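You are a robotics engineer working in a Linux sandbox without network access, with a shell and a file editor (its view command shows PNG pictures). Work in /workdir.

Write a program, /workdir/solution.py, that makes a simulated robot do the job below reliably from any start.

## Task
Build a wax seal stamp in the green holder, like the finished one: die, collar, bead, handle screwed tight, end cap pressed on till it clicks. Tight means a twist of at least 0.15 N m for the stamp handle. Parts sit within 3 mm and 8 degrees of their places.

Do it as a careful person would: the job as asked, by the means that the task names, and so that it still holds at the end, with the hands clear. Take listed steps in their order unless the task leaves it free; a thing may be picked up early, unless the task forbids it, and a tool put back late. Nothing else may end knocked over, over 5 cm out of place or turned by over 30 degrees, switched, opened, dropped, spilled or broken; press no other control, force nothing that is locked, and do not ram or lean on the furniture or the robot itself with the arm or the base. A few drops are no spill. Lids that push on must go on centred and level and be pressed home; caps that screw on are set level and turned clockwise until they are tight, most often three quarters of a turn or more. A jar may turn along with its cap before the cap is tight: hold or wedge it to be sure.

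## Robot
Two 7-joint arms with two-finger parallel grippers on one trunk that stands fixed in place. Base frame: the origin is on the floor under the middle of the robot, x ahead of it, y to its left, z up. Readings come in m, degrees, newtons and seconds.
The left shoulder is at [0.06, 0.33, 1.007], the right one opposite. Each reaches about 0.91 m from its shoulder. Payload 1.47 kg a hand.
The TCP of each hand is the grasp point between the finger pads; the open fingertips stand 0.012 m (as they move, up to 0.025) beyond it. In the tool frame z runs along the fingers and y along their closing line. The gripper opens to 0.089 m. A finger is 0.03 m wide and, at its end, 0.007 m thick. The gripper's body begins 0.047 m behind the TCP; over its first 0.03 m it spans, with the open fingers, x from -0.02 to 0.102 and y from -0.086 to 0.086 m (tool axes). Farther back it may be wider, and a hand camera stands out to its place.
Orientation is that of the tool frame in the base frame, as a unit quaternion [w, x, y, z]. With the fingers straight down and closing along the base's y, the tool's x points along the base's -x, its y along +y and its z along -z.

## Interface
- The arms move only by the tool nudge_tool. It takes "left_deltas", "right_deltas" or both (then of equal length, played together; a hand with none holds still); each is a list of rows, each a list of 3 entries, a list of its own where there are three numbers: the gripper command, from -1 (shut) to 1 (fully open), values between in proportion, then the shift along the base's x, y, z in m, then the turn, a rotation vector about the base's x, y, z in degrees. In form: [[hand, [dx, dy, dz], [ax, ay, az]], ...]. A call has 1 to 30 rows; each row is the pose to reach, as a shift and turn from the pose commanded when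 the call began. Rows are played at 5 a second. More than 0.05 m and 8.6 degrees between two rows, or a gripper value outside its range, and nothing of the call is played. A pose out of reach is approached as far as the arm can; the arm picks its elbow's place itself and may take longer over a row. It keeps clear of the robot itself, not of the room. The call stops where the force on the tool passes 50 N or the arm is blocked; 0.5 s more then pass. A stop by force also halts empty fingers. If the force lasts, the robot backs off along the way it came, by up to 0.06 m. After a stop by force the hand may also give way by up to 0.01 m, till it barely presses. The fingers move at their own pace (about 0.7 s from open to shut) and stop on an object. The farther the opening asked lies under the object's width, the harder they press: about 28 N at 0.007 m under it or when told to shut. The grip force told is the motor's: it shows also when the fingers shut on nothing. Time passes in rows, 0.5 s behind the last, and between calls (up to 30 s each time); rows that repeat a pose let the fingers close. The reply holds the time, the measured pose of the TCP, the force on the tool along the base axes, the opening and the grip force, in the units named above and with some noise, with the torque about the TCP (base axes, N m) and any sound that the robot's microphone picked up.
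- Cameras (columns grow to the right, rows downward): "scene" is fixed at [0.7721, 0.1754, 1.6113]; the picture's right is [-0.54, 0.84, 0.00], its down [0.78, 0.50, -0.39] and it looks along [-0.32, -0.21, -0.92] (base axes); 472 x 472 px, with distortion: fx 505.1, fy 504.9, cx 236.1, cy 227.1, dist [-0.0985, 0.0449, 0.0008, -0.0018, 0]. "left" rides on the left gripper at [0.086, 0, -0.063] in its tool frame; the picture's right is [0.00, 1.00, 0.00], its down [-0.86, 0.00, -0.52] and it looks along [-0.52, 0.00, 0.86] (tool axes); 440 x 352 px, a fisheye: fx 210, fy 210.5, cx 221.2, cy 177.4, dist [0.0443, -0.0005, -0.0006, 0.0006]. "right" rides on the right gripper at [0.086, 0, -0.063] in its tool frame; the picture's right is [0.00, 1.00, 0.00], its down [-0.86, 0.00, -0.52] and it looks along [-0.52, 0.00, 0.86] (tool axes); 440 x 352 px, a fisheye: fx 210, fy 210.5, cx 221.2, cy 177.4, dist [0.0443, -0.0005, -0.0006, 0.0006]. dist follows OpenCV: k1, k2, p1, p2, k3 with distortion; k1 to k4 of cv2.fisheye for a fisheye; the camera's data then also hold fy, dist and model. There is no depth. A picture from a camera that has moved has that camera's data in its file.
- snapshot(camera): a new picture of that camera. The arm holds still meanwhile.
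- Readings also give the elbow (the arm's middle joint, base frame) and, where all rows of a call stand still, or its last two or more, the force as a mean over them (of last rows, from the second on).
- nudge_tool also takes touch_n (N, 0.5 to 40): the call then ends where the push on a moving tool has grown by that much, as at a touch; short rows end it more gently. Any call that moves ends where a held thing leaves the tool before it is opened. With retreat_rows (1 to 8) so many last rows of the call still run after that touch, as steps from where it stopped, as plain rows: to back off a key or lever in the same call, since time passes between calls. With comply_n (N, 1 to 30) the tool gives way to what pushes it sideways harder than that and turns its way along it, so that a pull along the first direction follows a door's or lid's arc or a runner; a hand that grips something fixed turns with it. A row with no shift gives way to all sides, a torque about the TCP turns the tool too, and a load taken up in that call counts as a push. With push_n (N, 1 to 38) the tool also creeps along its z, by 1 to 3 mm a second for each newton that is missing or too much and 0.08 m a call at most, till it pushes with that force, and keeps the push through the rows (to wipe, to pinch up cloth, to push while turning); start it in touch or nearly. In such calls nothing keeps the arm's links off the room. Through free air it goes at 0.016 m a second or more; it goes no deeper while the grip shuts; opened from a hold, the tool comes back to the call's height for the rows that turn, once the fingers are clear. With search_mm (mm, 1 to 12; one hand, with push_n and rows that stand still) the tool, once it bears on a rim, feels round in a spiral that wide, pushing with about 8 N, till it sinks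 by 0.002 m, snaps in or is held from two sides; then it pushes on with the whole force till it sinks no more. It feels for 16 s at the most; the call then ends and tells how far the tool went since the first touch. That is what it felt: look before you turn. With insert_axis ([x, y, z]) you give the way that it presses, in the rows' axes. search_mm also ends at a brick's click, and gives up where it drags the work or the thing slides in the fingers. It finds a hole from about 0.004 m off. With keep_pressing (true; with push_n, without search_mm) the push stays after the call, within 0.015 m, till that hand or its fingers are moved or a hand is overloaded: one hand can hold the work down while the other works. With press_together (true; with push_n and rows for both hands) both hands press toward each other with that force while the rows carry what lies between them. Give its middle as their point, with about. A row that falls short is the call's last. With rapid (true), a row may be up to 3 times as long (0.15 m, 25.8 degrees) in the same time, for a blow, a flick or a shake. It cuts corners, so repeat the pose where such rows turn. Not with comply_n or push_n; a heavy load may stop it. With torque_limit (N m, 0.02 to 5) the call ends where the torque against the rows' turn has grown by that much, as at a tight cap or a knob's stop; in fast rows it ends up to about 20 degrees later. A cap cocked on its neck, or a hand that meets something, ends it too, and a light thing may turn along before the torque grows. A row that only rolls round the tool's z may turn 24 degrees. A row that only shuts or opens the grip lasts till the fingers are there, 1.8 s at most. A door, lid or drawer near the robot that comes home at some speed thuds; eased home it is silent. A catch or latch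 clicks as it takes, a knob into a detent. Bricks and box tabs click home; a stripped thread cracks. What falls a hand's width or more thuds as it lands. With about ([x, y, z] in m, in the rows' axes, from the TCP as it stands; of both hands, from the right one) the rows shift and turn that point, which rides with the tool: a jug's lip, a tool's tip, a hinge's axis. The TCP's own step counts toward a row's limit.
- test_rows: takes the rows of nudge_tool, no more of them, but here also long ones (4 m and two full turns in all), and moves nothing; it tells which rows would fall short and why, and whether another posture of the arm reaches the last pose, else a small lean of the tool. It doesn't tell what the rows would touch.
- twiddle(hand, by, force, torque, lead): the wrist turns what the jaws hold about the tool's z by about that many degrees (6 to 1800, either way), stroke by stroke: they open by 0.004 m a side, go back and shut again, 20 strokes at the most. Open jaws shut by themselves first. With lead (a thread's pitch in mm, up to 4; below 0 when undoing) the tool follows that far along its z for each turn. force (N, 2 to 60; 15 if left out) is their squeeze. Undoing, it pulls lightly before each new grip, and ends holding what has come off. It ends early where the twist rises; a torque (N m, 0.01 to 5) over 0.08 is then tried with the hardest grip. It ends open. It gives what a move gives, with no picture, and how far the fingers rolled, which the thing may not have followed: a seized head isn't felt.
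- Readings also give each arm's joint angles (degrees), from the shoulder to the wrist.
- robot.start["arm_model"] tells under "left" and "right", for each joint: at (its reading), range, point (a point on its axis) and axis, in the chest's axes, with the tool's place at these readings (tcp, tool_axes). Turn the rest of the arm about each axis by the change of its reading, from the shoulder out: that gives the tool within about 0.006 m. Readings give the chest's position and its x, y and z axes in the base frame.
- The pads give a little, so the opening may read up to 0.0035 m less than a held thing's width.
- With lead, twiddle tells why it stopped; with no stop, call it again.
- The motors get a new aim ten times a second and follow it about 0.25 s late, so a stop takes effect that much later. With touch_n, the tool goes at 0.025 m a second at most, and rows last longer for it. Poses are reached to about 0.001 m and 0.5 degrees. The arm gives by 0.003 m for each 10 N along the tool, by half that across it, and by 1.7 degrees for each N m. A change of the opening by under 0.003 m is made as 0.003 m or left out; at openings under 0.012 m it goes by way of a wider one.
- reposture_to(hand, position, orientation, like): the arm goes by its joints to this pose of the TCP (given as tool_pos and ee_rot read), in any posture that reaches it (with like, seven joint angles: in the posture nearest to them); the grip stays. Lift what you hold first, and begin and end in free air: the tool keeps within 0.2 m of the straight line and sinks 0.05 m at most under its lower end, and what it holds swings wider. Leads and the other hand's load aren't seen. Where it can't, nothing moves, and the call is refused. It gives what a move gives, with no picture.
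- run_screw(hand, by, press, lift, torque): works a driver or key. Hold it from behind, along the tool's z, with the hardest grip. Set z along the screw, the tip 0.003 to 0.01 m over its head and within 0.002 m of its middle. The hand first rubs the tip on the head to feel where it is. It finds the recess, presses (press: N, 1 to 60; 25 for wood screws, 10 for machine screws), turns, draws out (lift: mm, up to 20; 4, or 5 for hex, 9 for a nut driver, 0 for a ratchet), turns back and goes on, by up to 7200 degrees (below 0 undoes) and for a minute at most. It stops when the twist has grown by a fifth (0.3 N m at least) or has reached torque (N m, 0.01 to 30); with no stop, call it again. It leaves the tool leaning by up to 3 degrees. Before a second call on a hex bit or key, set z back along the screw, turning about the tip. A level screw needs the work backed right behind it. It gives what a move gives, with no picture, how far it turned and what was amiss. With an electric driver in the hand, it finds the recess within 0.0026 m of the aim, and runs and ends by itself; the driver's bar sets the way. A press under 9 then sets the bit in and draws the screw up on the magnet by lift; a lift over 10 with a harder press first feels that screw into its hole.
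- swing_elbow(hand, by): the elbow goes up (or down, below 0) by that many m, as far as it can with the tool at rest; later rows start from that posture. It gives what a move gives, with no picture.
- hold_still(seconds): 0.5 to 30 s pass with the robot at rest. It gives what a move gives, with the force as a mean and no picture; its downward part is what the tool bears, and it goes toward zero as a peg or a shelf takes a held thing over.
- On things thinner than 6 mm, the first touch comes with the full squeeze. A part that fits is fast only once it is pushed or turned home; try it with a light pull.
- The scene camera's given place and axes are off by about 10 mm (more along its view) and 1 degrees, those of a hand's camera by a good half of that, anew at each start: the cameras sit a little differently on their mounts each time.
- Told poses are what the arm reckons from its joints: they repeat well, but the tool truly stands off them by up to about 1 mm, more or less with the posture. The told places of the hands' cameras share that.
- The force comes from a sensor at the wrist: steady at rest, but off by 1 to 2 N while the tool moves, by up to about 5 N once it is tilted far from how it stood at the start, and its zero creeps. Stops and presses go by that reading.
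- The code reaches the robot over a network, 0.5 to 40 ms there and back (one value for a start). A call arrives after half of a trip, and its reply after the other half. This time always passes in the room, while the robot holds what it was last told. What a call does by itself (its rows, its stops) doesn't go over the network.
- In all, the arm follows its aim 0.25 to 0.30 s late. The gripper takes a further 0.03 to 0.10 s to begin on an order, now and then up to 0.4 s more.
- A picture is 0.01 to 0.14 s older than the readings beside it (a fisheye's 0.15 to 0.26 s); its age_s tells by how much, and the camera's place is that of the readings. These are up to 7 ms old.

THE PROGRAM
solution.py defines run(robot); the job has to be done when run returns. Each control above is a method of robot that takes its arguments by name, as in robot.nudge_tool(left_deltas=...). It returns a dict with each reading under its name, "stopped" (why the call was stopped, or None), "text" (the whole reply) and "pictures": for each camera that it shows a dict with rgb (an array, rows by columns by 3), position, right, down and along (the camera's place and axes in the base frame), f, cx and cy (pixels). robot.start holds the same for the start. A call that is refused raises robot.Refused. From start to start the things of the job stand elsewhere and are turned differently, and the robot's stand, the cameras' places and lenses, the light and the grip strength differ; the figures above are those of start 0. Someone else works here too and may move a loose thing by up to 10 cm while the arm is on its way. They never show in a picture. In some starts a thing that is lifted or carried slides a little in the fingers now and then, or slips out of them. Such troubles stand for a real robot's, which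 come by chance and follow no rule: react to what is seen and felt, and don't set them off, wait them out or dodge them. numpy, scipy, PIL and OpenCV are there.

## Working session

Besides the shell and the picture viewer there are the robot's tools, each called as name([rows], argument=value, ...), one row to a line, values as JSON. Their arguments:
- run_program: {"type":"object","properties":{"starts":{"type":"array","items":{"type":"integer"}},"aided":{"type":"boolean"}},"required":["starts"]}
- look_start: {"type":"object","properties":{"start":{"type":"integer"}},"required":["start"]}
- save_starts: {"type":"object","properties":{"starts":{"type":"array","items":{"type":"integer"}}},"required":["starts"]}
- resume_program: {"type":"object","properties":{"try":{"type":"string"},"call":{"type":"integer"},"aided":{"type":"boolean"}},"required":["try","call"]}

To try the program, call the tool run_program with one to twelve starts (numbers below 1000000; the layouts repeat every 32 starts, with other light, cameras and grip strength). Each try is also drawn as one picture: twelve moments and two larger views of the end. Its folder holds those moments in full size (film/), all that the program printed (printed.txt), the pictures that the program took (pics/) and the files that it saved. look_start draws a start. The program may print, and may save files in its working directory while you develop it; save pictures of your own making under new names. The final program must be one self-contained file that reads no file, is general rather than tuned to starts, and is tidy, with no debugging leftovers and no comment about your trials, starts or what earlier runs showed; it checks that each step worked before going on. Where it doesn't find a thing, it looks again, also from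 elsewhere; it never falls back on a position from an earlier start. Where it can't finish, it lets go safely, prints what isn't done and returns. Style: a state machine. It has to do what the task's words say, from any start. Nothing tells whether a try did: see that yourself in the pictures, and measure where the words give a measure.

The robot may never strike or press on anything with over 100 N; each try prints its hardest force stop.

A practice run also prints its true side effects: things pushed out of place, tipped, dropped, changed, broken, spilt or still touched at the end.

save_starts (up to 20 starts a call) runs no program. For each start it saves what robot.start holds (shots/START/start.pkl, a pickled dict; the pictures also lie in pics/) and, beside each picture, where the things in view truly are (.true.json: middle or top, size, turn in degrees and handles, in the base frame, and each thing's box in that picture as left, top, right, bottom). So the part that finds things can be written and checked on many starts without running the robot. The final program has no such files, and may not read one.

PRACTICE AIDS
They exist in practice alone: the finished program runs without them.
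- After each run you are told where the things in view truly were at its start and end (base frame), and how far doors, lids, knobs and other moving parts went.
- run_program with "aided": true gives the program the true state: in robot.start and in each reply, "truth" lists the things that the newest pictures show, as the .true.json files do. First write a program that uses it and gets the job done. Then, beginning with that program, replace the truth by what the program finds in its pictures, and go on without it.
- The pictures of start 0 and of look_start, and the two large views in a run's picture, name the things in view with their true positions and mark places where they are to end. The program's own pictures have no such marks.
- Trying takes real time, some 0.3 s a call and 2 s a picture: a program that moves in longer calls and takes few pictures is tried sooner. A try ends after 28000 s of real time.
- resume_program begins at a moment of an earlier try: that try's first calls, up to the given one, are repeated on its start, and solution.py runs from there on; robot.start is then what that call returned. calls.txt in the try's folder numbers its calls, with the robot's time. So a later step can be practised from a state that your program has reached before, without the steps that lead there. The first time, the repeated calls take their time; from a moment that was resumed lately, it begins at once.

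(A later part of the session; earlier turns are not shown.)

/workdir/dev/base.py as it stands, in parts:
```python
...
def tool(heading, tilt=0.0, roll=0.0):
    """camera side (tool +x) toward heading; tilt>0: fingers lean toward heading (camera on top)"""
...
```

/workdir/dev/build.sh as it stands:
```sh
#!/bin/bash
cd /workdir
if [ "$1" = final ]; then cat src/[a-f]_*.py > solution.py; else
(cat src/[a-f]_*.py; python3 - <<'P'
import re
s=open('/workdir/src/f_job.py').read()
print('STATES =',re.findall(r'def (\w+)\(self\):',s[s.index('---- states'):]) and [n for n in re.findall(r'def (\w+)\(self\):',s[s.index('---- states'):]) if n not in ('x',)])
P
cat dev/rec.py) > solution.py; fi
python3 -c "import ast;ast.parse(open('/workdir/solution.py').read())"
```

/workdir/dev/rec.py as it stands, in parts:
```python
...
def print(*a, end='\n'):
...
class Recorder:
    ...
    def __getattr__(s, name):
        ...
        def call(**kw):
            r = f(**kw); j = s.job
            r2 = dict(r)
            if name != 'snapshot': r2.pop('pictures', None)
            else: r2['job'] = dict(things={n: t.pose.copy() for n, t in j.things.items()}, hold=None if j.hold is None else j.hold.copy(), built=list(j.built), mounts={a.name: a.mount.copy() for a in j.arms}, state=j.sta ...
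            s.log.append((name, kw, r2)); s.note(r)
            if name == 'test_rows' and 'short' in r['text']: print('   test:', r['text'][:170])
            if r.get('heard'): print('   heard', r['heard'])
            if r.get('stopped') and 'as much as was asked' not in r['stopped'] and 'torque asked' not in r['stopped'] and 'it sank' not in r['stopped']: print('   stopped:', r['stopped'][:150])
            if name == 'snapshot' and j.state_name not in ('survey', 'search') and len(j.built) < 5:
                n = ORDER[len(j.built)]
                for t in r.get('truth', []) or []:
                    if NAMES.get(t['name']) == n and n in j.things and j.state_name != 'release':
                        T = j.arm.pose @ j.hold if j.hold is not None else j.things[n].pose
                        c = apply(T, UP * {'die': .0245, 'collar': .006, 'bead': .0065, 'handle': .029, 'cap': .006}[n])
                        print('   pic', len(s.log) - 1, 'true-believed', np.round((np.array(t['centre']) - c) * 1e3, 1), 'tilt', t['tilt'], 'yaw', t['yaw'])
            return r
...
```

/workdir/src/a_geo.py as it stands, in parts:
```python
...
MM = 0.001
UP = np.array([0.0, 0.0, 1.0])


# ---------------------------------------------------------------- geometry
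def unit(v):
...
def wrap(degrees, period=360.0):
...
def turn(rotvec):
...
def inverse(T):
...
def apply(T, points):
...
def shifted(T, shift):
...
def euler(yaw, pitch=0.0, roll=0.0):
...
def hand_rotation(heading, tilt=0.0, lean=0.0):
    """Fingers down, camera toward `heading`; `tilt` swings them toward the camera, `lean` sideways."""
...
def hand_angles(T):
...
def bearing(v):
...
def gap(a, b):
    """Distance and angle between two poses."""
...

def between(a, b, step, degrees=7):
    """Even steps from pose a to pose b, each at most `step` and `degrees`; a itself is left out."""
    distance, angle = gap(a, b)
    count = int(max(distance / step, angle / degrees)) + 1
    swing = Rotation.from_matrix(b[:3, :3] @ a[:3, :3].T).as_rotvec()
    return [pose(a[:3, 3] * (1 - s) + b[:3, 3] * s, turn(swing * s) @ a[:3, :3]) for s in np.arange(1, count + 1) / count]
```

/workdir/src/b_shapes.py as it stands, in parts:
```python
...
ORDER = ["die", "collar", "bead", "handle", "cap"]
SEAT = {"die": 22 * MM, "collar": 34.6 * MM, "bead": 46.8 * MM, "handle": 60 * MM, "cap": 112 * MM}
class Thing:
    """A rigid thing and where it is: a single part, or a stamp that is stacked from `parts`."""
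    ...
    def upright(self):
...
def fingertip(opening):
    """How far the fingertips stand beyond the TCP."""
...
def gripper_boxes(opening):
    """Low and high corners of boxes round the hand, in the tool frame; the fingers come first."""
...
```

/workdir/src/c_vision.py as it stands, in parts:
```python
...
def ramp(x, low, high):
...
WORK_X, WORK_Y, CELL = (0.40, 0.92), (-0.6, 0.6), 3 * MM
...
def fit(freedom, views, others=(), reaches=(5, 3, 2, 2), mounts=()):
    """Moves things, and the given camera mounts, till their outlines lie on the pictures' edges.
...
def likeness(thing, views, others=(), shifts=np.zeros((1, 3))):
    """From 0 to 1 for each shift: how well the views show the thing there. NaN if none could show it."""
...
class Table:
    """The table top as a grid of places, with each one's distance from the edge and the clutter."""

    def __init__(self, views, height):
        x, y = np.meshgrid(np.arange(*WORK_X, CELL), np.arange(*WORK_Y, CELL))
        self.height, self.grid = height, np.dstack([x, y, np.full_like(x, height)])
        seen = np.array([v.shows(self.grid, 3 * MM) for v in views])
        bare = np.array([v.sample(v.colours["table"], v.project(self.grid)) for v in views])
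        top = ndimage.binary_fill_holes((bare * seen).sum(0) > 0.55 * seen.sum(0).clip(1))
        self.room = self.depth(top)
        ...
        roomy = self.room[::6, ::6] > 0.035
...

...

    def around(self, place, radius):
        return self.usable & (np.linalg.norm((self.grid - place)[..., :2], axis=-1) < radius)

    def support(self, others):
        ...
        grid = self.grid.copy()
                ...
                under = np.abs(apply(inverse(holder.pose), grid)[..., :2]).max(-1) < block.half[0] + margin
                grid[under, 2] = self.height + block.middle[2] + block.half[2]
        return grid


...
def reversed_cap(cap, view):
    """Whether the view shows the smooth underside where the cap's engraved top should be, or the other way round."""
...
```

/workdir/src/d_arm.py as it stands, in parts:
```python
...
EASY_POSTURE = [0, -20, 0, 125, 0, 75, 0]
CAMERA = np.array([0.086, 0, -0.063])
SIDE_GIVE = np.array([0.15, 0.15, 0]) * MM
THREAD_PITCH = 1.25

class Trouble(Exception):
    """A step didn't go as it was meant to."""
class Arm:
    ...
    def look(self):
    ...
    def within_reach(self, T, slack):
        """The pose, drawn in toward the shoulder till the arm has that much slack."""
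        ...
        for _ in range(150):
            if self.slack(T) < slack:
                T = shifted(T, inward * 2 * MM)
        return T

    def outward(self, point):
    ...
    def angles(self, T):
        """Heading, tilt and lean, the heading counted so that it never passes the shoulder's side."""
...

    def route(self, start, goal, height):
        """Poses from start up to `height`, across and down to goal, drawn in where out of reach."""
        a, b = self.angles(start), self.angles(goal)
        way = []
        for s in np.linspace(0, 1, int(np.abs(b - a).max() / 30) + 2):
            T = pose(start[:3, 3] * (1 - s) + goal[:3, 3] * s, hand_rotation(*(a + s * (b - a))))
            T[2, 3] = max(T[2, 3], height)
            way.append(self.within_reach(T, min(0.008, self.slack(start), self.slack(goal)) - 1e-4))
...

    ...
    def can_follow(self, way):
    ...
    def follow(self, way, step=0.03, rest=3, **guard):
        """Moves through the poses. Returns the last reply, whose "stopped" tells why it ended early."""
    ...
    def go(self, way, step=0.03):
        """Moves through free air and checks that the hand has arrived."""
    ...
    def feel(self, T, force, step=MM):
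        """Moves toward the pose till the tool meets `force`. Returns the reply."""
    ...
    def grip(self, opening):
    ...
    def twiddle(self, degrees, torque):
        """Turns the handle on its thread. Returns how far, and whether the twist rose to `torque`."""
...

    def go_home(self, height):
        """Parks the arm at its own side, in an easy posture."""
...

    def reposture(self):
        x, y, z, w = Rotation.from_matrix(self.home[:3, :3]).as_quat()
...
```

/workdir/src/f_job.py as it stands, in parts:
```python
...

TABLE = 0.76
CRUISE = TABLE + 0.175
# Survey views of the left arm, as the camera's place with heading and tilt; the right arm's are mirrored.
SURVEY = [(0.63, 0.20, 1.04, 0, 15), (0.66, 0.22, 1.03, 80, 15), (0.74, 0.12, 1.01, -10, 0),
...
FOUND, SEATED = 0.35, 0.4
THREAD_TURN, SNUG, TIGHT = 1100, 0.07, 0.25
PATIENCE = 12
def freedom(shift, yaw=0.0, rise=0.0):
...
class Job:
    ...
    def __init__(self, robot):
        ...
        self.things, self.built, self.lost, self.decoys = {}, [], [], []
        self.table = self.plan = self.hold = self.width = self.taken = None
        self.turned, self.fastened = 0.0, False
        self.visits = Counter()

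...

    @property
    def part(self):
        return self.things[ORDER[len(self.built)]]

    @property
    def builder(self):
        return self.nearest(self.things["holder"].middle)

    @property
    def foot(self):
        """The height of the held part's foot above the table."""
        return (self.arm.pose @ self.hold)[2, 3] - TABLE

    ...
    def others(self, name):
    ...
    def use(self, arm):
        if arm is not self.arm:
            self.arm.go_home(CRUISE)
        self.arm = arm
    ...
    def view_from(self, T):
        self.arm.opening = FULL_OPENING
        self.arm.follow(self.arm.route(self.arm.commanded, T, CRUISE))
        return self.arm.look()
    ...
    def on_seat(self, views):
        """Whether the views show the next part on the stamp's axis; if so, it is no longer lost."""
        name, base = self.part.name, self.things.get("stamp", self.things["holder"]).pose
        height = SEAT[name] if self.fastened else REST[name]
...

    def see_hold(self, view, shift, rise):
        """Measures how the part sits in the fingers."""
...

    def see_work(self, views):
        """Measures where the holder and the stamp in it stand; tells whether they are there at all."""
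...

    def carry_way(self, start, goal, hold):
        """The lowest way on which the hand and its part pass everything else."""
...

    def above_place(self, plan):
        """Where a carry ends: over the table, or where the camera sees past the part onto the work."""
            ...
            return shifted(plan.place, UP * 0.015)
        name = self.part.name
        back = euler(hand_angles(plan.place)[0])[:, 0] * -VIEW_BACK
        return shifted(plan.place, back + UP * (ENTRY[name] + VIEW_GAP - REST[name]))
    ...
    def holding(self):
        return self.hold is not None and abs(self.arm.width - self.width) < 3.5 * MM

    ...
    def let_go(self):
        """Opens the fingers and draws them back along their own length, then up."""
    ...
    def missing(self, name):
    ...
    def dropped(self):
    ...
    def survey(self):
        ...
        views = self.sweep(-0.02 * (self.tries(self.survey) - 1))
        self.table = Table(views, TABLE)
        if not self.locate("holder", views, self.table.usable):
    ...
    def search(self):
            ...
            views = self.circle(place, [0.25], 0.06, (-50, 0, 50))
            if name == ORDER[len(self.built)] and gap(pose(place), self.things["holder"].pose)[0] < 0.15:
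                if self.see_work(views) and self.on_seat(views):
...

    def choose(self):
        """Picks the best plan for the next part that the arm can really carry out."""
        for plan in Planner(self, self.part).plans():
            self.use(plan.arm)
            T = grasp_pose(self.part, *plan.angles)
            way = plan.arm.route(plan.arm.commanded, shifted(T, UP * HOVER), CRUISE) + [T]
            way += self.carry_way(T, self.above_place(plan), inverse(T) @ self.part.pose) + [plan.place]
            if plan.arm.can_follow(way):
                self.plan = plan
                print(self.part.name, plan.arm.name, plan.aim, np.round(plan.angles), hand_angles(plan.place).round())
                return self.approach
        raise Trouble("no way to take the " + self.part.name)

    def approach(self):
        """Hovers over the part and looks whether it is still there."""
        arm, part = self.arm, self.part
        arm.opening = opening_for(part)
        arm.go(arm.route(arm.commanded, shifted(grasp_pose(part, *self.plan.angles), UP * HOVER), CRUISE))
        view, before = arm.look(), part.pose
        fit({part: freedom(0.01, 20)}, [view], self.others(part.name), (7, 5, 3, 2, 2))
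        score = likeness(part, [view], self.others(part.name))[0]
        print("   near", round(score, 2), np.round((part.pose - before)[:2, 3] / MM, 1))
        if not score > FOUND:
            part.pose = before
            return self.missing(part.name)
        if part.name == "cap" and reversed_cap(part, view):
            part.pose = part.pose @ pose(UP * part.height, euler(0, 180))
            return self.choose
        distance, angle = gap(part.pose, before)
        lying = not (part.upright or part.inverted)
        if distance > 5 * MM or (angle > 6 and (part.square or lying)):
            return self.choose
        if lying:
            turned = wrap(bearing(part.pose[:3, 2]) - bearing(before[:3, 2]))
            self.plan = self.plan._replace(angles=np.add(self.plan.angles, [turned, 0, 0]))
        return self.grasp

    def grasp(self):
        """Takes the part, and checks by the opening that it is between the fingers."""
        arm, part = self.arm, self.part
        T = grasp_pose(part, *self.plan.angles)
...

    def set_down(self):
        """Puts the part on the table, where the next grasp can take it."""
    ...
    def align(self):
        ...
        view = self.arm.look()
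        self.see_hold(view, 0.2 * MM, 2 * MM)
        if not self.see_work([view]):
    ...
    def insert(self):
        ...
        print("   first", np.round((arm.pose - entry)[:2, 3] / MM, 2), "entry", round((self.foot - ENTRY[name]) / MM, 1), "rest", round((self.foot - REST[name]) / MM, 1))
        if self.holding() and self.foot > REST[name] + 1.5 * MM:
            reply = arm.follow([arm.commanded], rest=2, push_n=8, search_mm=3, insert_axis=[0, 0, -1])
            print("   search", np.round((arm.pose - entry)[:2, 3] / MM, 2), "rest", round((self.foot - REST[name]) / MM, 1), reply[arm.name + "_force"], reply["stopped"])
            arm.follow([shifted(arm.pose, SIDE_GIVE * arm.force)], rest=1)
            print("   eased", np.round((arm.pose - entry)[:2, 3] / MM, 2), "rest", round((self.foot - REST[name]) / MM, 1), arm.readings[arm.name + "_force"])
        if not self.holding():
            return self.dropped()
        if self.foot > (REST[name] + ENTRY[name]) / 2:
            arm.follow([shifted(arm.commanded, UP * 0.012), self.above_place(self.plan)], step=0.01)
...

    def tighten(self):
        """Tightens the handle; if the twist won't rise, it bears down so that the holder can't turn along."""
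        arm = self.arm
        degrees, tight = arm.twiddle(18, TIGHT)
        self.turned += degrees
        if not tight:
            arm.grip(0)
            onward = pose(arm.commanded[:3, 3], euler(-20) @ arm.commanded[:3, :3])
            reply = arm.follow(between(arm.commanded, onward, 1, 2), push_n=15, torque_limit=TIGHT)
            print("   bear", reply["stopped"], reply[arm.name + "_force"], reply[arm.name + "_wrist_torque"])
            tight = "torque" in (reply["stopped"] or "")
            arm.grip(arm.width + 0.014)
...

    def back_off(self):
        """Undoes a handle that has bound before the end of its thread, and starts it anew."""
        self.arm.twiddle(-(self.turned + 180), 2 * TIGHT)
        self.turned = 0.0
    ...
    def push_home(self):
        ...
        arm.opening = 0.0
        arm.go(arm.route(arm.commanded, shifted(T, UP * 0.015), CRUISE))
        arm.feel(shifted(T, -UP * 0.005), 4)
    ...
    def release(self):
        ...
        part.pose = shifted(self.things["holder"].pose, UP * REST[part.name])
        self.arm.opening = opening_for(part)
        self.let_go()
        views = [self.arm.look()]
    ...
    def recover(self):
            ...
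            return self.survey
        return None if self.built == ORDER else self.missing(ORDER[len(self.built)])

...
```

```bash
cd /workdir; cp -r src src_018; cat > src/e_plan.py <<'E'

# ---------------------------------------------------------------- planning

# For each part, in mm: the height on its axis where the pads take it, its width there, and how far
# the fingertips may reach past that point.
HOLDS = {"die": (36, 7.4, 13), "collar": (6.5, 20.5, 6), "bead": (6.8, 25.6, 6), "handle": (44.5, 31.6, 16.5),
         "cap": (6.2, 26.3, 6)}
LYING_DIE_HOLD, INVERTED_CAP_HOLD = (6.3, 24.2, 6), (1.5, 26.3, 6)
# The height above the table at which each part first meets the work, and at which it comes to rest.
ENTRY = {"die": 26.8 * MM, "collar": 71 * MM, "bead": 71 * MM, "handle": 71 * MM, "cap": 118 * MM}
REST = dict(SEAT, handle=65 * MM, cap=113.3 * MM)
HOVER, HEADROOM = 35 * MM, 11 * MM
VIEW_GAP, VIEW_BACK = 18 * MM, 10 * MM
HEADINGS = np.arange(-135, 136, 15)

Plan = namedtuple("Plan", "arm grasp place aim")


def obstacle_points(things):
    """Points on the things, with all the room beneath them filled in."""
    points = [apply(t.pose, t.points) for t in things]
    points += [p - UP * drop for t, p in zip(things, points) if t.height > 0.05 for drop in (0.02, 0.04)]
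    return np.vstack(points + [np.zeros((1, 3))])


def box_distance(points, T, low, high):
    local = apply(inverse(T), points)[:, None]
    return np.linalg.norm(np.maximum(low - local, local - high).clip(0), axis=-1).min()


def lowest(T, low, high):
    """The height of the lowest corner of boxes that are given in the frame T."""
    return T[2, 3] + np.minimum(low * T[2, :3], high * T[2, :3]).sum(-1).min()


def lift_over(points, T, low, high):
    """How far boxes, given in the frame T, must rise to pass over the table and the points."""
    local = apply(inverse(T), points)[:, None]
    a, b = (low - HEADROOM - local) / (T[2, :3] + 1e-9), (high + HEADROOM - local) / (T[2, :3] + 1e-9)
    enter, leave = np.minimum(a, b).max(-1), np.maximum(a, b).min(-1)
    return np.max(-enter[enter < leave], initial=TABLE + HEADROOM - lowest(T, low, high))


def strain(arm, T, opening, obstacles):
    """How awkward a tool pose is for an arm; infinite if it is out of reach or would touch something."""
    slack = arm.slack(T)
    twist = abs(arm.angles(T)[0] - arm.outward(T[:3, 3]))
    if slack < 0.5 * MM or twist > 140:
        return np.inf
    low, high = gripper_boxes(opening)
    if lowest(T, low[4:], high[4:]) < TABLE + 8 * MM:
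        return np.inf
    room = box_distance(obstacles, T, low, high)
    if room < 3 * MM:
        return np.inf
    return (twist / 100) ** 2 + 2 * ramp(-slack, -0.03, 0) ** 2 + 6 * ramp(-room, -0.022, 0) ** 2


class Grasp(namedtuple("Grasp", "heading tilt lean aside endwise height width past")):
    """A way to take a thing: the hand's angles, where on the pads it is held, and where on the thing."""

    @property
    def opening(self):
        return self.width + 16 * MM

    def pose(self, thing):
        """The tool pose that takes the thing with the fingertips just clear of its support, or None."""
        R = turn(np.radians(self.lean) * thing.pose[:3, 2]) @ hand_rotation(self.heading, self.tilt)
        T = pose(apply(thing.pose, UP * self.height) - R @ [self.aside, 0, fingertip(self.width) - self.past], R)
        low, high = np.hstack([gripper_boxes(w)[:, :4] for w in (self.width, self.opening)])
        support = apply(thing.pose, thing.points)[:, 2].min()
        back = max(0.0, support + 1.5 * MM - lowest(T, low, high)) / -R[2, 2]
        return shifted(T, -R[:, 2] * back) if self.past - back > 2 * MM else None


def grasps(thing, arm):
    """All the ways to take a thing, as (cost, grasp)."""
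    hold = LYING_DIE_HOLD if thing.name == "die" and not thing.upright else HOLDS[thing.name]
    hold = np.array(INVERTED_CAP_HOLD if thing.inverted else hold) * MM
    axis, slants = bearing(thing.pose[:3, 2]), range(-45, 46, 5)
    if thing.lying:
        ends = thing.height / 2, thing.height, 13 * MM
        ways = [(abs(lean) / 8 + (t / 40) ** 2, axis + h, t, lean, False, hold)
                for h in (0, 180) for t in slants for lean in (0, -10, 10, -20, 20)]
        ways += [(1 + (t / 40) ** 2, axis + h, t, 0, True, ends) for h in (-90, 90) for t in slants]
    else:
        ways = [(t / 12 + (t / 20) ** 2, arm.outward(thing.middle) + h, t, 0, False, hold)
                for h in HEADINGS for t in ((0, 8, 15, 20, 25, 30) if thing.upright else (-22, 0, 15, 30))]
    for cost, heading, tilt, lean, endwise, where in ways:
        squat = where[0] < 0.01
        aside = -np.clip(0.42 * tilt + (0 if thing.upright else 6), -11, 11) * MM if squat else 0.0
        yield cost, Grasp(heading, tilt, lean, aside, endwise, *where)
        for edge in (-11 * MM, 11 * MM) if squat and not lean else ():
            yield cost + 2, Grasp(heading, tilt, lean, edge, endwise, *where)


def slant(hold):
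    """The tilt of the tool at which a thing, held at the pose `hold` in the tool frame, is upright."""
    return np.degrees(np.arctan2(hold[0, 2], -hold[2, 2]))


def placing_pose(hold, foot, heading, tilt=None):
    """The tool pose that brings a held thing's foot to `foot`, upright unless a tilt is given."""
    R = hand_rotation(heading, slant(hold) if tilt is None else tilt)
    return pose(foot - R @ hold[:3, 3], R)


def square_heading(hold, holder, heading):
    """The heading nearest to the given one at which the held die lines up with the pocket."""
    die = placing_pose(hold, UP, heading) @ hold
    return heading + wrap(bearing(holder.pose[:3, 0]) - bearing(die[:3, 0]), 90)


class Planner:
    """Plans how one part is taken and where it goes: onto the stamp if it can, else a step toward that."""

    def __init__(self, job, thing):
        self.job, self.thing, self.holder = job, thing, job.things["holder"]
        self.all = obstacle_points(job.others(thing.name))
        self.loose = obstacle_points([t for t in job.others(thing.name) if t.name not in ("holder", "stamp")])
        self.known = {}

    def strain(self, arm, grasp, T, obstacles, lift=HOVER):
        """The strain of a pose that is reached from `lift` above."""
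        key = (arm.name, grasp.width, T.round(3).tobytes())
        if key not in self.known:
            clear = arm.slack(shifted(T, UP * lift)) > 0.5 * MM
            self.known[key] = strain(arm, T, grasp.opening, obstacles) if clear else np.inf
        return self.known[key]

    def picks(self):
        """The grasps that can be made, as (cost, arm, grasp, hold), the best first."""
        found, underside = [], apply(self.thing.pose, self.thing.points)[:, 2].min()
        around = self.all[self.all[:, 2] > underside + MM]
        for arm in self.job.arms:
            for cost, grasp in grasps(self.thing, arm):
                T = grasp.pose(self.thing)
                if T is not None:
                    found.append((cost + self.strain(arm, grasp, T, around), arm, grasp, inverse(T) @ self.thing.pose))
        return sorted((f for f in found if f[0] < np.inf), key=lambda f: f[0])

    def spots(self):
        """A few free places on the way to the holder and well in from the table's edge, as (cost, place)."""
        places, room = self.job.table.bare
        free = np.linalg.norm(places[:, None, :2] - self.all[:, :2], axis=-1).min(1)
        reach = np.linalg.norm((places - self.job.builder.shoulder)[:, :2], axis=1)
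        way = sum(np.linalg.norm(places - t.middle, axis=1) for t in (self.thing, self.holder))
        cost = (4 * ramp(-room, -0.11, -0.035) ** 2 + 5 * ramp(-free, -0.09, -0.03) ** 2 + 5 * ramp(reach, 0.63, 0.69)
                + 7 * way)
        chosen = []
        for i in np.argsort(cost):
            if free[i] > 0.035 and reach[i] < 0.69 and all(np.linalg.norm(places[i] - p) > 0.045 for _, p in chosen):
                chosen.append((cost[i], places[i]))
        return chosen[:10]

    def mount(self, arm, grasp, hold):
        """Tool poses that put the thing on the stamp, each with its cost."""
        name = self.thing.name
        if name != self.job.due or not self.thing.upright or (name == "handle" and grasp.tilt):
            return
        foot = self.holder.pose[:3, 3] + UP * REST[name]
        headings = arm.outward(foot) + HEADINGS
        if name == "die":
            headings = {round(square_heading(hold, self.holder, h), 1) for h in headings}
        for heading in headings:
            T = placing_pose(hold, foot, heading)
            yield self.strain(arm, grasp, T, self.loose, ENTRY[name] + VIEW_GAP - REST[name]), T

    def stand(self, arm, grasp, hold):
        """Tool poses that stand the thing up; a squat one is let go leaning, and drops onto its foot."""
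        wanted, tall = slant(hold), self.thing.name == "handle"
        tilt = np.clip(wanted, -50, 62) if tall else np.clip(wanted, -30, 52)
        if grasp.endwise or abs(wanted - tilt) > (0 if tall else 40):
            return
        for cost, T in self.on_table(arm, grasp, hold, tilt):
            yield cost + (tilt / 40) ** 2, T

    def lay(self, arm, grasp, hold):
        """Tool poses that lay the thing on its side, placed and turned so that it can be stood up from there."""
        if self.thing.upright:
            return
        laid = Thing(self.thing.name)
        for cost, T in self.on_table(arm, grasp, hold, grasp.tilt + (84 if self.thing.inverted and grasp.tilt < 0 else 0)):
            laid.pose = T @ hold
            yield cost + self.prospect(laid), T

    def prospect(self, laid):
        """The strain of the grasp with which a laid thing would then be raised."""
        where = np.array(LYING_DIE_HOLD if laid.name == "die" else HOLDS[laid.name]) * MM
        if laid.inverted:
            return 20
        tilt, axis = 33 if laid.name == "handle" else 0, bearing(laid.pose[:3, 2])
        ways = Grasp(axis, -tilt * 0.7, 0, 0, False, *where), Grasp(axis + 180, tilt or 25, 0, 0, False, *where)
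        poses = [(grasp, grasp.pose(laid)) for grasp in ways]
        return min([self.strain(arm, g, T, self.all) for g, T in poses if T is not None for arm in self.job.arms] + [np.inf])

    def on_table(self, arm, grasp, hold, tilt):
        """Tool poses at which the held thing, or else a fingertip, meets the table at a free place."""
        for cost, place in self.free:
            for heading in arm.outward(place) + HEADINGS[1::2]:
                T = placing_pose(hold @ pose(UP * self.thing.height / 2), place, heading, tilt)
                low = min(apply(T @ hold, self.thing.points)[:, 2].min(), lowest(T, *gripper_boxes(grasp.width)[:, :4]))
                T = shifted(T, UP * (TABLE - low))
                if self.strain(arm, grasp, T, self.all) < np.inf:
                    yield cost + self.strain(arm, grasp, T, self.all), T

    def plans(self):
        """Plans, the best first."""
        picks, self.free = self.picks(), self.spots()
        for aim in (self.mount, self.stand, self.lay):
            plans, usable = [], 0
            for cost, arm, grasp, hold in picks:
                options = sorted((o for o in aim(arm, grasp, hold) if o[0] < np.inf), key=lambda o: o[0])
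                plans += [(cost + more, Plan(arm, grasp, place, aim.__name__)) for more, place in options[:3]]
                usable += bool(options)
                if usable >= (60 if aim == self.mount else 10):
                    break
            yield from (plan for _, plan in sorted(plans, key=lambda p: p[0])[:14])

    def carry_way(self, arm, grasp, hold, start, goal):
        """A short, low way for the hand and its load that keeps off other things and off the table's edge."""
        hand, load = gripper_boxes(grasp.opening), (self.thing.points.min(0)[None], self.thing.points.max(0)[None])
        a, b, ends = arm.angles(start), arm.angles(goal), np.array([start[:3, 3], goal[:3, 3]])
        slack = min(0.008, arm.slack(shifted(start, UP * 0.02)), arm.slack(goal)) - 1e-4
        across, obstacles, ways = np.cross(unit(ends[1] - ends[0]), UP), self.all[::2], []
        count = int(max(np.linalg.norm(ends[1] - ends[0]) / 0.012, np.abs(b - a).max() / 6)) + 3
        for bulge in (0, -0.04, 0.04, -0.08, 0.08, -0.13, 0.13):
            way = []
            for s in np.linspace(0, 1, count):
                place = ends[0] + s * (ends[1] - ends[0]) + across * bulge * np.sin(np.pi * s)
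                T = arm.within_reach(pose([place[0], place[1], ends[:, 2].min()], hand_rotation(*(a + s * (b - a)))), slack)
                way.append(shifted(T, UP * max(lift_over(obstacles, T, *hand), lift_over(obstacles, T @ hold, *load))))
            heights = np.array([T[2, 3] for T in way])
            heights[[0, -1]] = np.maximum(heights[[0, -1]], ends[:, 2] + [HEADROOM, 0])
            heights = ndimage.maximum_filter(heights, 3, mode="nearest")
            heights = (heights - 0.012 * np.abs(np.arange(count) - np.arange(count)[:, None])).max(1)
            way = [arm.within_reach(shifted(T, UP * (z - T[2, 3])), slack) for T, z in zip(way, heights)] + [goal]
            track = np.array([apply(T @ hold, UP * self.thing.height / 2) for T in [start] + way])
            danger = (track[1:, 2] - TABLE + 0.02) * (1 + 4 * ramp(-self.job.table.room_at(track[1:]), -0.1, 0))
            ways.append((danger @ np.linalg.norm(np.diff(track, axis=0), axis=1), way))
        return min(ways, key=lambda w: w[0])[1]
E
python3 - <<'E'
import re
s=open('src/b_shapes.py').read()
s=s.replace('''    @property
    def middle(self):''','''    @property
    def lying(self):
        return not (self.upright or self.inverted)

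    @property
    def middle(self):''')
open('src/b_shapes.py','w').write(s)

s=open('src/a_geo.py').read()
s=s.replace('''UP = np.array([0.0, 0.0, 1.0])
''','''UP = np.array([0.0, 0.0, 1.0])
TABLE = 0.76
''').replace('''def between(a, b, step, degrees=7):
    """Even steps from pose a to pose b, each at most `step` and `degrees`; a itself is left out."""''','''def between(a, b, step):
    """Even steps from pose a to pose b, each at most `step` and 7 degrees; a itself is left out."""''').replace("angle / degrees))","angle / 7))")
open('src/a_geo.py','w').write(s)

s=open('src/c_vision.py').read()
s=s.replace("def __init__(self, views, height):","def __init__(self, views):").replace("self.height, self.grid = height, np.dstack([x, y, np.full_like(x, height)])","self.grid = np.dstack([x, y, np.full_like(x, TABLE)])").replace("self.height + block.middle[2]","TABLE + block.middle[2]")
s=s.replace('''    def around(self, place, radius):''','''    def room_at(self, places):
        return ndimage.map_coordinates(self.room, (places - self.grid[0, 0]).T[1::-1] / CELL, order=1)

    def around(self, place, radius):''')
open('src/c_vision.py','w').write(s)

s=open('src/d_arm.py').read()
s=s.replace('''            if self.slack(T) < slack:
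                T = shifted(T, inward * 2 * MM)
''','''            if self.slack(T) >= slack:
                break
            T = shifted(T, inward * 2 * MM)
''')
s=s.replace('''CAMERA = np.array([0.086, 0, -0.063])
''','''CAMERA = np.array([0.086, 0, -0.063])
CRUISE = TABLE + 0.175
''')
s=s.replace('''    def route(self, start, goal, height):
        """Poses from start up to `height`, across and down to goal, drawn in where out of reach."""
        a, b = self.angles(start), self.angles(goal)
''','''    def route(self, goal):
        """Poses that lead up, over everything and down to the goal, drawn in where out of reach."""
        start = self.commanded
        a, b = self.angles(start), self.angles(goal)
''').replace("max(T[2, 3], height)","max(T[2, 3], CRUISE)")
old=s[s.index("    def go_home("):s.index("    def reposture(")]
s=s.replace(old,'''    @property
    def parked(self):
        return gap(self.pose, self.home)[0] < 0.01

    def go_home(self):
        """Parks the arm at its own side, in an easy posture."""
        if not self.parked:
            self.follow(self.route(self.home))
        if np.abs(np.subtract(self.readings[self.name + "_joint angles"], EASY_POSTURE)).max() > 50:
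            self.reposture()

''')
open('src/d_arm.py','w').write(s)

s=open('src/f_job.py').read()
s=s.replace("TABLE = 0.76\nCRUISE = TABLE + 0.175\n","").replace("go_home(CRUISE)","go_home()").replace("Table(views, TABLE)","Table(views)")
s=s.replace("self.arm.route(self.arm.commanded, T, CRUISE)","self.arm.route(T)").replace("arm.route(arm.commanded, shifted(T, UP * 0.015), CRUISE)","arm.route(shifted(T, UP * 0.015))")
s=s.replace("THREAD_TURN, SNUG, TIGHT = 1100, 0.07, 0.25","THREAD_TURN, SNUG, TIGHT = 1100, 0.07, (0.25, 0.19)")
s=s.replace('''        self.table = self.plan = self.hold = self.width = self.taken = None
        self.turned, self.fastened = 0.0, False
''','''        self.table = self.plan = self.hold = self.taken = None
        self.handled, self.slid, self.turned, self.fastened = ORDER[0], 0.0, 0.0, False
''')
s=s.replace('''    @property
    def part(self):
        return self.things[ORDER[len(self.built)]]
''','''    @property
    def due(self):
        """The name of the part that is built in next."""
        return ORDER[len(self.built)]

    @property
    def part(self):
        return self.things[self.handled]
''')
s=s.replace('''        name, base = self.part.name, self.things.get("stamp", self.things["holder"]).pose''','''        name, base = self.due, self.things.get("stamp", self.things["holder"]).pose''')
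s=s.replace("if name == ORDER[len(self.built)] and gap","if name == self.due and gap")
old=s[s.index("    def see_hold("):s.index("    def see_work(")]
s=s.replace(old,'''    def see_hold(self, view):
        """Measures how the part sits in the fingers: whether it has slid down, or else how far it is off sideways."""
        part = self.part
        part.pose = before = view.tool @ self.hold
        closing = view.tool[:3, 1]
        fit({part: np.c_[np.r_[closing * MM, 0, 0, 0], freedom(0, 3, 2 * MM)[:, 1:]]}, [view], (), (5, 4, 3, 2))
        self.slid = before[2, 3] - part.pose[2, 3]
        part.pose = shifted(part.pose, UP * self.slid)
        if self.slid < 1.5 * MM:
            part.pose, self.slid = before, 0.0
            fit({part: freedom(MM, 3)}, [view], (), (3, 2, 2))
        print("   hold", np.round((part.pose - before)[:2, 3] @ euler(hand_angles(view.tool)[0])[:2, :2] / MM, 2), "slid", round(self.slid / MM, 1), np.round(gap(part.pose, before)[1], 1),
              np.round(likeness(part, [view]), 2))
        self.hold = inverse(view.tool) @ part.pose
        part.pose = shifted(part.pose, -UP * self.slid)

''')
old=s[s.index("    def carry_way("):s.index("    def above_place(")]
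s=s.replace(old,'''    def feasible(self, planner, plan):
        """Whether the arm can make all the moves of a plan, from where it is or else from its parking place."""
        self.use(plan.arm)
        arm, T = self.arm, plan.grasp.pose(self.part)
        onward = [T] + planner.carry_way(arm, plan.grasp, inverse(T) @ self.part.pose, T, self.above_place(plan))[::3]
        while not arm.can_follow(arm.route(shifted(T, UP * HOVER)) + onward + [self.above_place(plan), plan.place]):
            if arm.parked:
                return False
            arm.go_home()
            if not arm.parked:
                arm.reposture()
        return True

''')
s=s.replace("abs(self.arm.width - self.width) < 3.5 * MM","abs(self.arm.width - self.plan.grasp.width) < 3.5 * MM")
old=s[s.index("    def choose(self):"):s.index("    def set_down(self):")]
s=s.replace(old,'''    def choose(self):
        """Picks the best plan for the next part; if there is none, for clearing away a part that is in its way."""
        place = self.things[self.due].middle
        distances = {t.name: np.linalg.norm(t.middle - place) for t in self.things.values() if t.name in ORDER}
        for self.handled in sorted((name for name in distances if distances[name] < 0.07), key=distances.get):
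            planner = Planner(self, self.part)
            for plan in planner.plans():
                if self.feasible(planner, plan):
                    self.plan = plan
                    print(self.part.name, plan.arm.name, plan.aim, np.round(plan.grasp[:3]), round(plan.grasp.aside / MM), plan.grasp.endwise, hand_angles(plan.place).round(), plan.place[:2, 3].round(2))
                    return self.approach
        self.handled = self.due
        raise Trouble("no way to take the " + self.due)

    def approach(self):
        """Hovers over the part and looks whether it is still there."""
        arm, part, grasp = self.arm, self.part, self.plan.grasp
        arm.opening = grasp.opening
        arm.go(arm.route(shifted(grasp.pose(part), UP * HOVER)))
        view, before = arm.look(), part.pose
        fit({part: freedom(0.01, 20)}, [view], self.others(part.name), (7, 5, 3, 2, 2))
        score = likeness(part, [view], self.others(part.name))[0]
        print("   near", round(score, 2), np.round((part.pose - before)[:2, 3] / MM, 1))
        if not score > FOUND:
            part.pose = before
            return self.missing(part.name)
        if part.name == "cap" and reversed_cap(part, view):
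            part.pose = part.pose @ pose(UP * part.height, euler(0, 180))
            return self.choose
        distance, angle = gap(part.pose, before)
        if distance > 5 * MM or (angle > 6 and (part.square or part.lying)):
            return self.choose
        if part.lying:
            turned = wrap(bearing(part.pose[:3, 2]) - bearing(before[:3, 2]))
            self.plan = self.plan._replace(grasp=grasp._replace(heading=grasp.heading + turned))
        return self.grasp

    def grasp(self):
        """Takes the part, and checks by the opening that it is between the fingers."""
        arm, part, grasp = self.arm, self.part, self.plan.grasp
        T = grasp.pose(part)
        arm.go([shifted(T, UP * (HOVER - 5 * MM))])
        for force in (4, 6):
            arm.feel(T, force, step=4 * MM)
            if gap(arm.pose, T)[0] < 1.5 * MM:
                arm.grip(grasp.width - 0.009)
                hold = inverse(arm.pose) @ part.pose
                self.hold, self.taken = shifted(hold, -apply(hold, UP * grasp.height) * [0, 1, 0]), T
                break
        if not self.holding():
            self.let_go()
            return self.missing(part.name)
        return self.screw if part.name == "handle" and self.foot > SEAT["bead"] else self.carry

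    def carry(self):
        """Takes the part to just above its place."""
        arm, plan = self.arm, self.plan
        way = Planner(self, self.part).carry_way(arm, plan.grasp, self.hold, arm.commanded, self.above_place(plan))
        reply = arm.follow(way[:-1:2] + way[-2:], step=0.036)
        if not self.holding():
            return self.dropped()
        if reply["stopped"]:
            raise Trouble(reply["stopped"])
        return self.align if plan.aim == "mount" else self.set_down

''')
s=s.replace("self.see_hold(view, 0.2 * MM, 2 * MM)","self.see_hold(view)")
s=s.replace("self.foot > REST[name] + 1.5 * MM:","self.foot > 0.7 * REST[name] + 0.3 * ENTRY[name]:")
s=s.replace("if self.foot > (REST[name] + ENTRY[name]) / 2:","if self.foot - self.slid > (REST[name] + ENTRY[name]) / 2:")
s=s.replace('''            arm.follow([shifted(arm.pose, SIDE_GIVE * arm.force)], rest=1)
            print("   eased", np.round((arm.pose - entry)[:2, 3] / MM, 2), "rest", round((self.foot - REST[name]) / MM, 1), arm.readings[arm.name + "_force"])
''','')
old=s[s.index("    def tighten(self):"):s.index("    def back_off(")]
s=s.replace(old,'''    def tighten(self):
        """Tightens the handle; less hard, yet still well over what is asked, if the fingers slip on it."""
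        for degrees, torque in zip((36, 12), TIGHT):
            degrees, tight = self.arm.twiddle(degrees, torque)
            self.turned += degrees
            if tight:
                self.fastened = self.turned > THREAD_TURN
                return self.release if self.fastened else self.back_off
        return self.screw

''')
s=s.replace("2 * TIGHT)","2 * TIGHT[0])")
s=s.replace("self.arm.opening = opening_for(part)\n","self.arm.opening = self.plan.grasp.opening\n")
s=s.replace('''        name = self.part.name
        if name in ("handle", "cap") and not self.fastened:''','''        name = self.handled = self.due
        if name in ("handle", "cap") and not self.fastened:''')
s=s.replace('''        return None if self.built == ORDER else self.missing(ORDER[len(self.built)])''','''        if self.built != ORDER:
            return self.missing(self.handled if self.handled not in self.built else self.due)''')
open('src/f_job.py','w').write(s)
s=open('src/d_arm.py').read()
s=s.replace("SIDE_GIVE = np.array([0.15, 0.15, 0]) * MM\n","")
open('src/d_arm.py','w').write(s)
s=open('dev/rec.py').read()
s=s.replace("n = ORDER[len(j.built)]","n = j.handled").replace("state=j.state_name)","state=j.state_name, handled=j.handled)")
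open('dev/rec.py','w').write(s)
E
dev/build.sh; grep -n "opening_for\|grasp_pose\|hold_on\|self.width\b\|\.angles\b" src/f_job.py; ls shots | head -40 | tr '\n' ' '; cat dev/c1.py | head -40
```

```text
0 1 10 11 12 13 14 15 16 17 18 19 2 20 21 22 23 24 25 26 27 28 29 3 30 31 4 5 6 7 8 9 
def run(robot0):
    robot = Recorder(robot0)
    try: collect(robot)
    finally: robot.dump()
def collect(robot):
    st = {'last': robot.start}
    arms = {1: Arm(robot, 'left', st), -1: Arm(robot, 'right', st)}
    for s, a in arms.items():
        st['last'] = robot.reposture_to(hand=a.name, position=[0.40, 0.42*s, 1.03], orientation=R_quat(tool(0)), like=[0,-20,0,125,0,75,0])
        print(a.q)
    def go(a, p, R):
        h0 = hand_angles(pose(a.p, a.R))[0]; h1 = hand_angles(pose(p, R))[0]
        if abs(h0 - h1) > 150: a.move((a.p + p) / 2, tool((h0 + h1) / 2, 15), hold=0)
        a.move(p, R, hold=3)
        e = gap(pose(a.p, a.R), pose(p, R))
        if e[0] > 0.002 or e[1] > 1: print('short', a.name, p, e)
        return e[0] < 0.002
    for s, a in arms.items():
        a.g = 1
        for x, y, z, h, t in [(0.63,0.20,1.04,0,15),(0.66,0.22,1.03,80,15),(0.56,0.08,1.05,-20,40),(0.63,0.02,1.04,-80,15),(0.76,0.12,1.01,-10,0),
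                              (0.70,0.10,1.04,-45,30),(0.60,0.10,1.02,45,10),(0.62,0.12,1.03,-110,25),(0.68,0.30,1.04,0,25)]:
            R = tool(h*s, t); go(a, np.array([x, y*s, z]) - R @ CAM_P, R); a.snap()
        T = robot.truth
        for n in ['holder', 'die', 'collar', 'bead', 'handle', 'cap']:
            if n not in T: print('no', n); continue
            c = np.array(T[n]['centre'])
            if c[1] * s < 0 or (c[1] == 0 and s < 0): continue
            b = bearing(c - [0.06, 0.33*s, 0]); d = np.hypot(c[0]-0.06, c[1]-0.33*s)
            t = 0 if d < 0.69 else 25
            near = 'stamp' in T and np.hypot(*(np.array(T['stamp']['centre']) - c)[:2]) < 0.15
            for dh in ((0,) if n != 'holder' else (-70, 0, 70) if t == 0 else (0,)):
                R = tool(b + dh, t); p = np.array([c[0], c[1], 0.88 if near else 0.835]) - R @ np.array([0, 0, 0.02])
                a.g = 0.1
                go(a, np.array([p[0], p[1], 0.93]), R)
                if go(a, p, R): a.snap()
                a.move(np.array([p[0], p[1], 0.93]))
        go(a, np.array([0.40, 0.42*s, 1.03]), tool(0))
```

```bash
cd /workdir/dev; ls ../shots/7 ../shots/7/pics; python3 -c "
import json,glob
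print([t for t in json.load(open(glob.glob('/workdir/shots/7/pics/*scene.true.json')[0]))][:1] if 0 else open(glob.glob('/workdir/shots/7/pics/*scene.true.json')[0]).read()[:900])"; cat t4.py t5.py | head -40
```

```text
../shots/7:
pics
start.pkl

../shots/7/pics:
000_left.json
000_left.png
000_left.true.json
000_right.json
000_right.png
000_right.true.json
000_scene.json
000_scene.png
000_scene.true.json
{"time_s": 0.0, "things": [{"name": "die holder", "centre": [0.715, 0.124, 0.773], "size": [0.085, 0.085, 0.027], "yaw": -71.0, "tilt": 0, "foot_top_z": [0.76, 0.787], "box": [241, 305, 303, 367]}, {"name": "square bee die", "centre": [0.619, 0.118, 0.784], "size": [0.025, 0.025, 0.049], "yaw": 156.0, "tilt": 0, "foot_top_z": [0.76, 0.809], "box": [256, 275, 273, 294]}, {"name": "stamp collar", "centre": [0.544, 0.068, 0.766], "size": [0.021, 0.021, 0.012], "yaw": -30.0, "tilt": 0, "foot_top_z": [0.76, 0.772], "box": [230, 242, 240, 254]}, {"name": "porcelain bead", "centre": [0.543, 0.015, 0.766], "size": [0.026, 0.026, 0.013], "yaw": -117.0, "tilt": 0, "foot_top_z": [0.76, 0.773], "box": [201, 242, 214, 256]}, {"name": "stamp handle", "centre": [0.771, 0.003, 0.775], "size": [0.032, 0.032, 0.058], "yaw": 107.0, "tilt": 82, "foot_top_z": [0.755, 0.795], "box": [191, 360, 224, 385]}, {"n
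from env import *
C=pickle.load(open('cal012.pkl','rb'))
ims=[]
for s,ii in ((1,2),(2,4),(7,3),(13,0),(13,15),(13,3),(4,16),(10,17)):
    S=shots(f'012_start{s}'); M,P=C[s]; v=mkview(S[ii],M); c=v.colours
    o=c['green'][...,None]*[0,255,0]+c['blue'][...,None]*[0,80,255]+c['brass'][...,None]*[255,255,0]+c['brown'][...,None]*[255,0,0]
    ims+=[v.rgb,o]
sheet(ims,4)
from env import *
C=pickle.load(open('cal012.pkl','rb'))
D={k:[] for k in ['holder','die','cap','bead','sample','table']}
for s in C:
    S=shots(f'012_start{s}'); M,P=C[s]
    for x in S:
        v=mkview(x,M); log=np.log(cv2.GaussianBlur(v.rgb,(0,0),0.7)+8); red,blue=log[...,0]-log[...,1],log[...,2]-log[...,1]
        grey=(np.hypot(red,blue)<0.18)&(v.rgb[...,1]>45)&(v.rgb[...,1]<220)
        F=np.dstack([red-np.median(red[grey]),blue-np.median(blue[grey]),log[...,1]-np.median(log[...,1][grey])])
        rs=np.random.rand(40,3)-.5
        for n,(r,z) in dict(holder=(0.07,0.021),die=(0.018,0.012),cap=(0.016,0.009),bead=(0.016,0.008),sample=(0.012,0.07),table=(0,0)).items():
            if n=='table': p=np.c_[0.68+rs[:,0]*0.26,rs[:,1]*0.7,rs[:,0]*0+0.76]; p=p[np.all([np.linalg.norm(v.project(p)-v.project(Thing(k,P[k]).middle),axis=1)>60 for k in P],0)]
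            elif n in P: p=apply(P[n],rs*[r,r,0]+UP*z)
            else: continue
            if len(p): p=p[v.shows(p,0.003)]
            if len(p): D[n].append(v.sample(F,v.project(p)))
ims=[]
for ax in ((0,1),(0,2)):
  im=np.zeros((800,800,3),np.uint8)+30
  for k in np.arange(-2,2,0.2):
    cv2.line(im,(int(300+k*400),0),(int(300+k*400),800),(70,70,70) if abs(k)>.01 else (200,200,200)); cv2.line(im,(0,int(300-k*300)),(800,int(300-k*300)),(70,70,70) if abs(k)>.01 else (200,200,200))
  for n,c in dict(table=(200,200,200),holder=(0,255,0),die=(255,255,0),cap=(255,160,0),bead=(60,120,255),sample=(255,0,0)).items():
    d=np.vstack(D[n])
    if ax==(0,1): print(n,len(d),np.percentile(d,[2,10,50,90,98],axis=0).T.round(2).tolist())
    u=(300+d[:,ax[0]]*400).astype(int).clip(0,799); w=(300-d[:,ax[1]]*300).astype(int).clip(0,799); im[w,u]=c
  ims.append(im)
sheet(ims,2)
```

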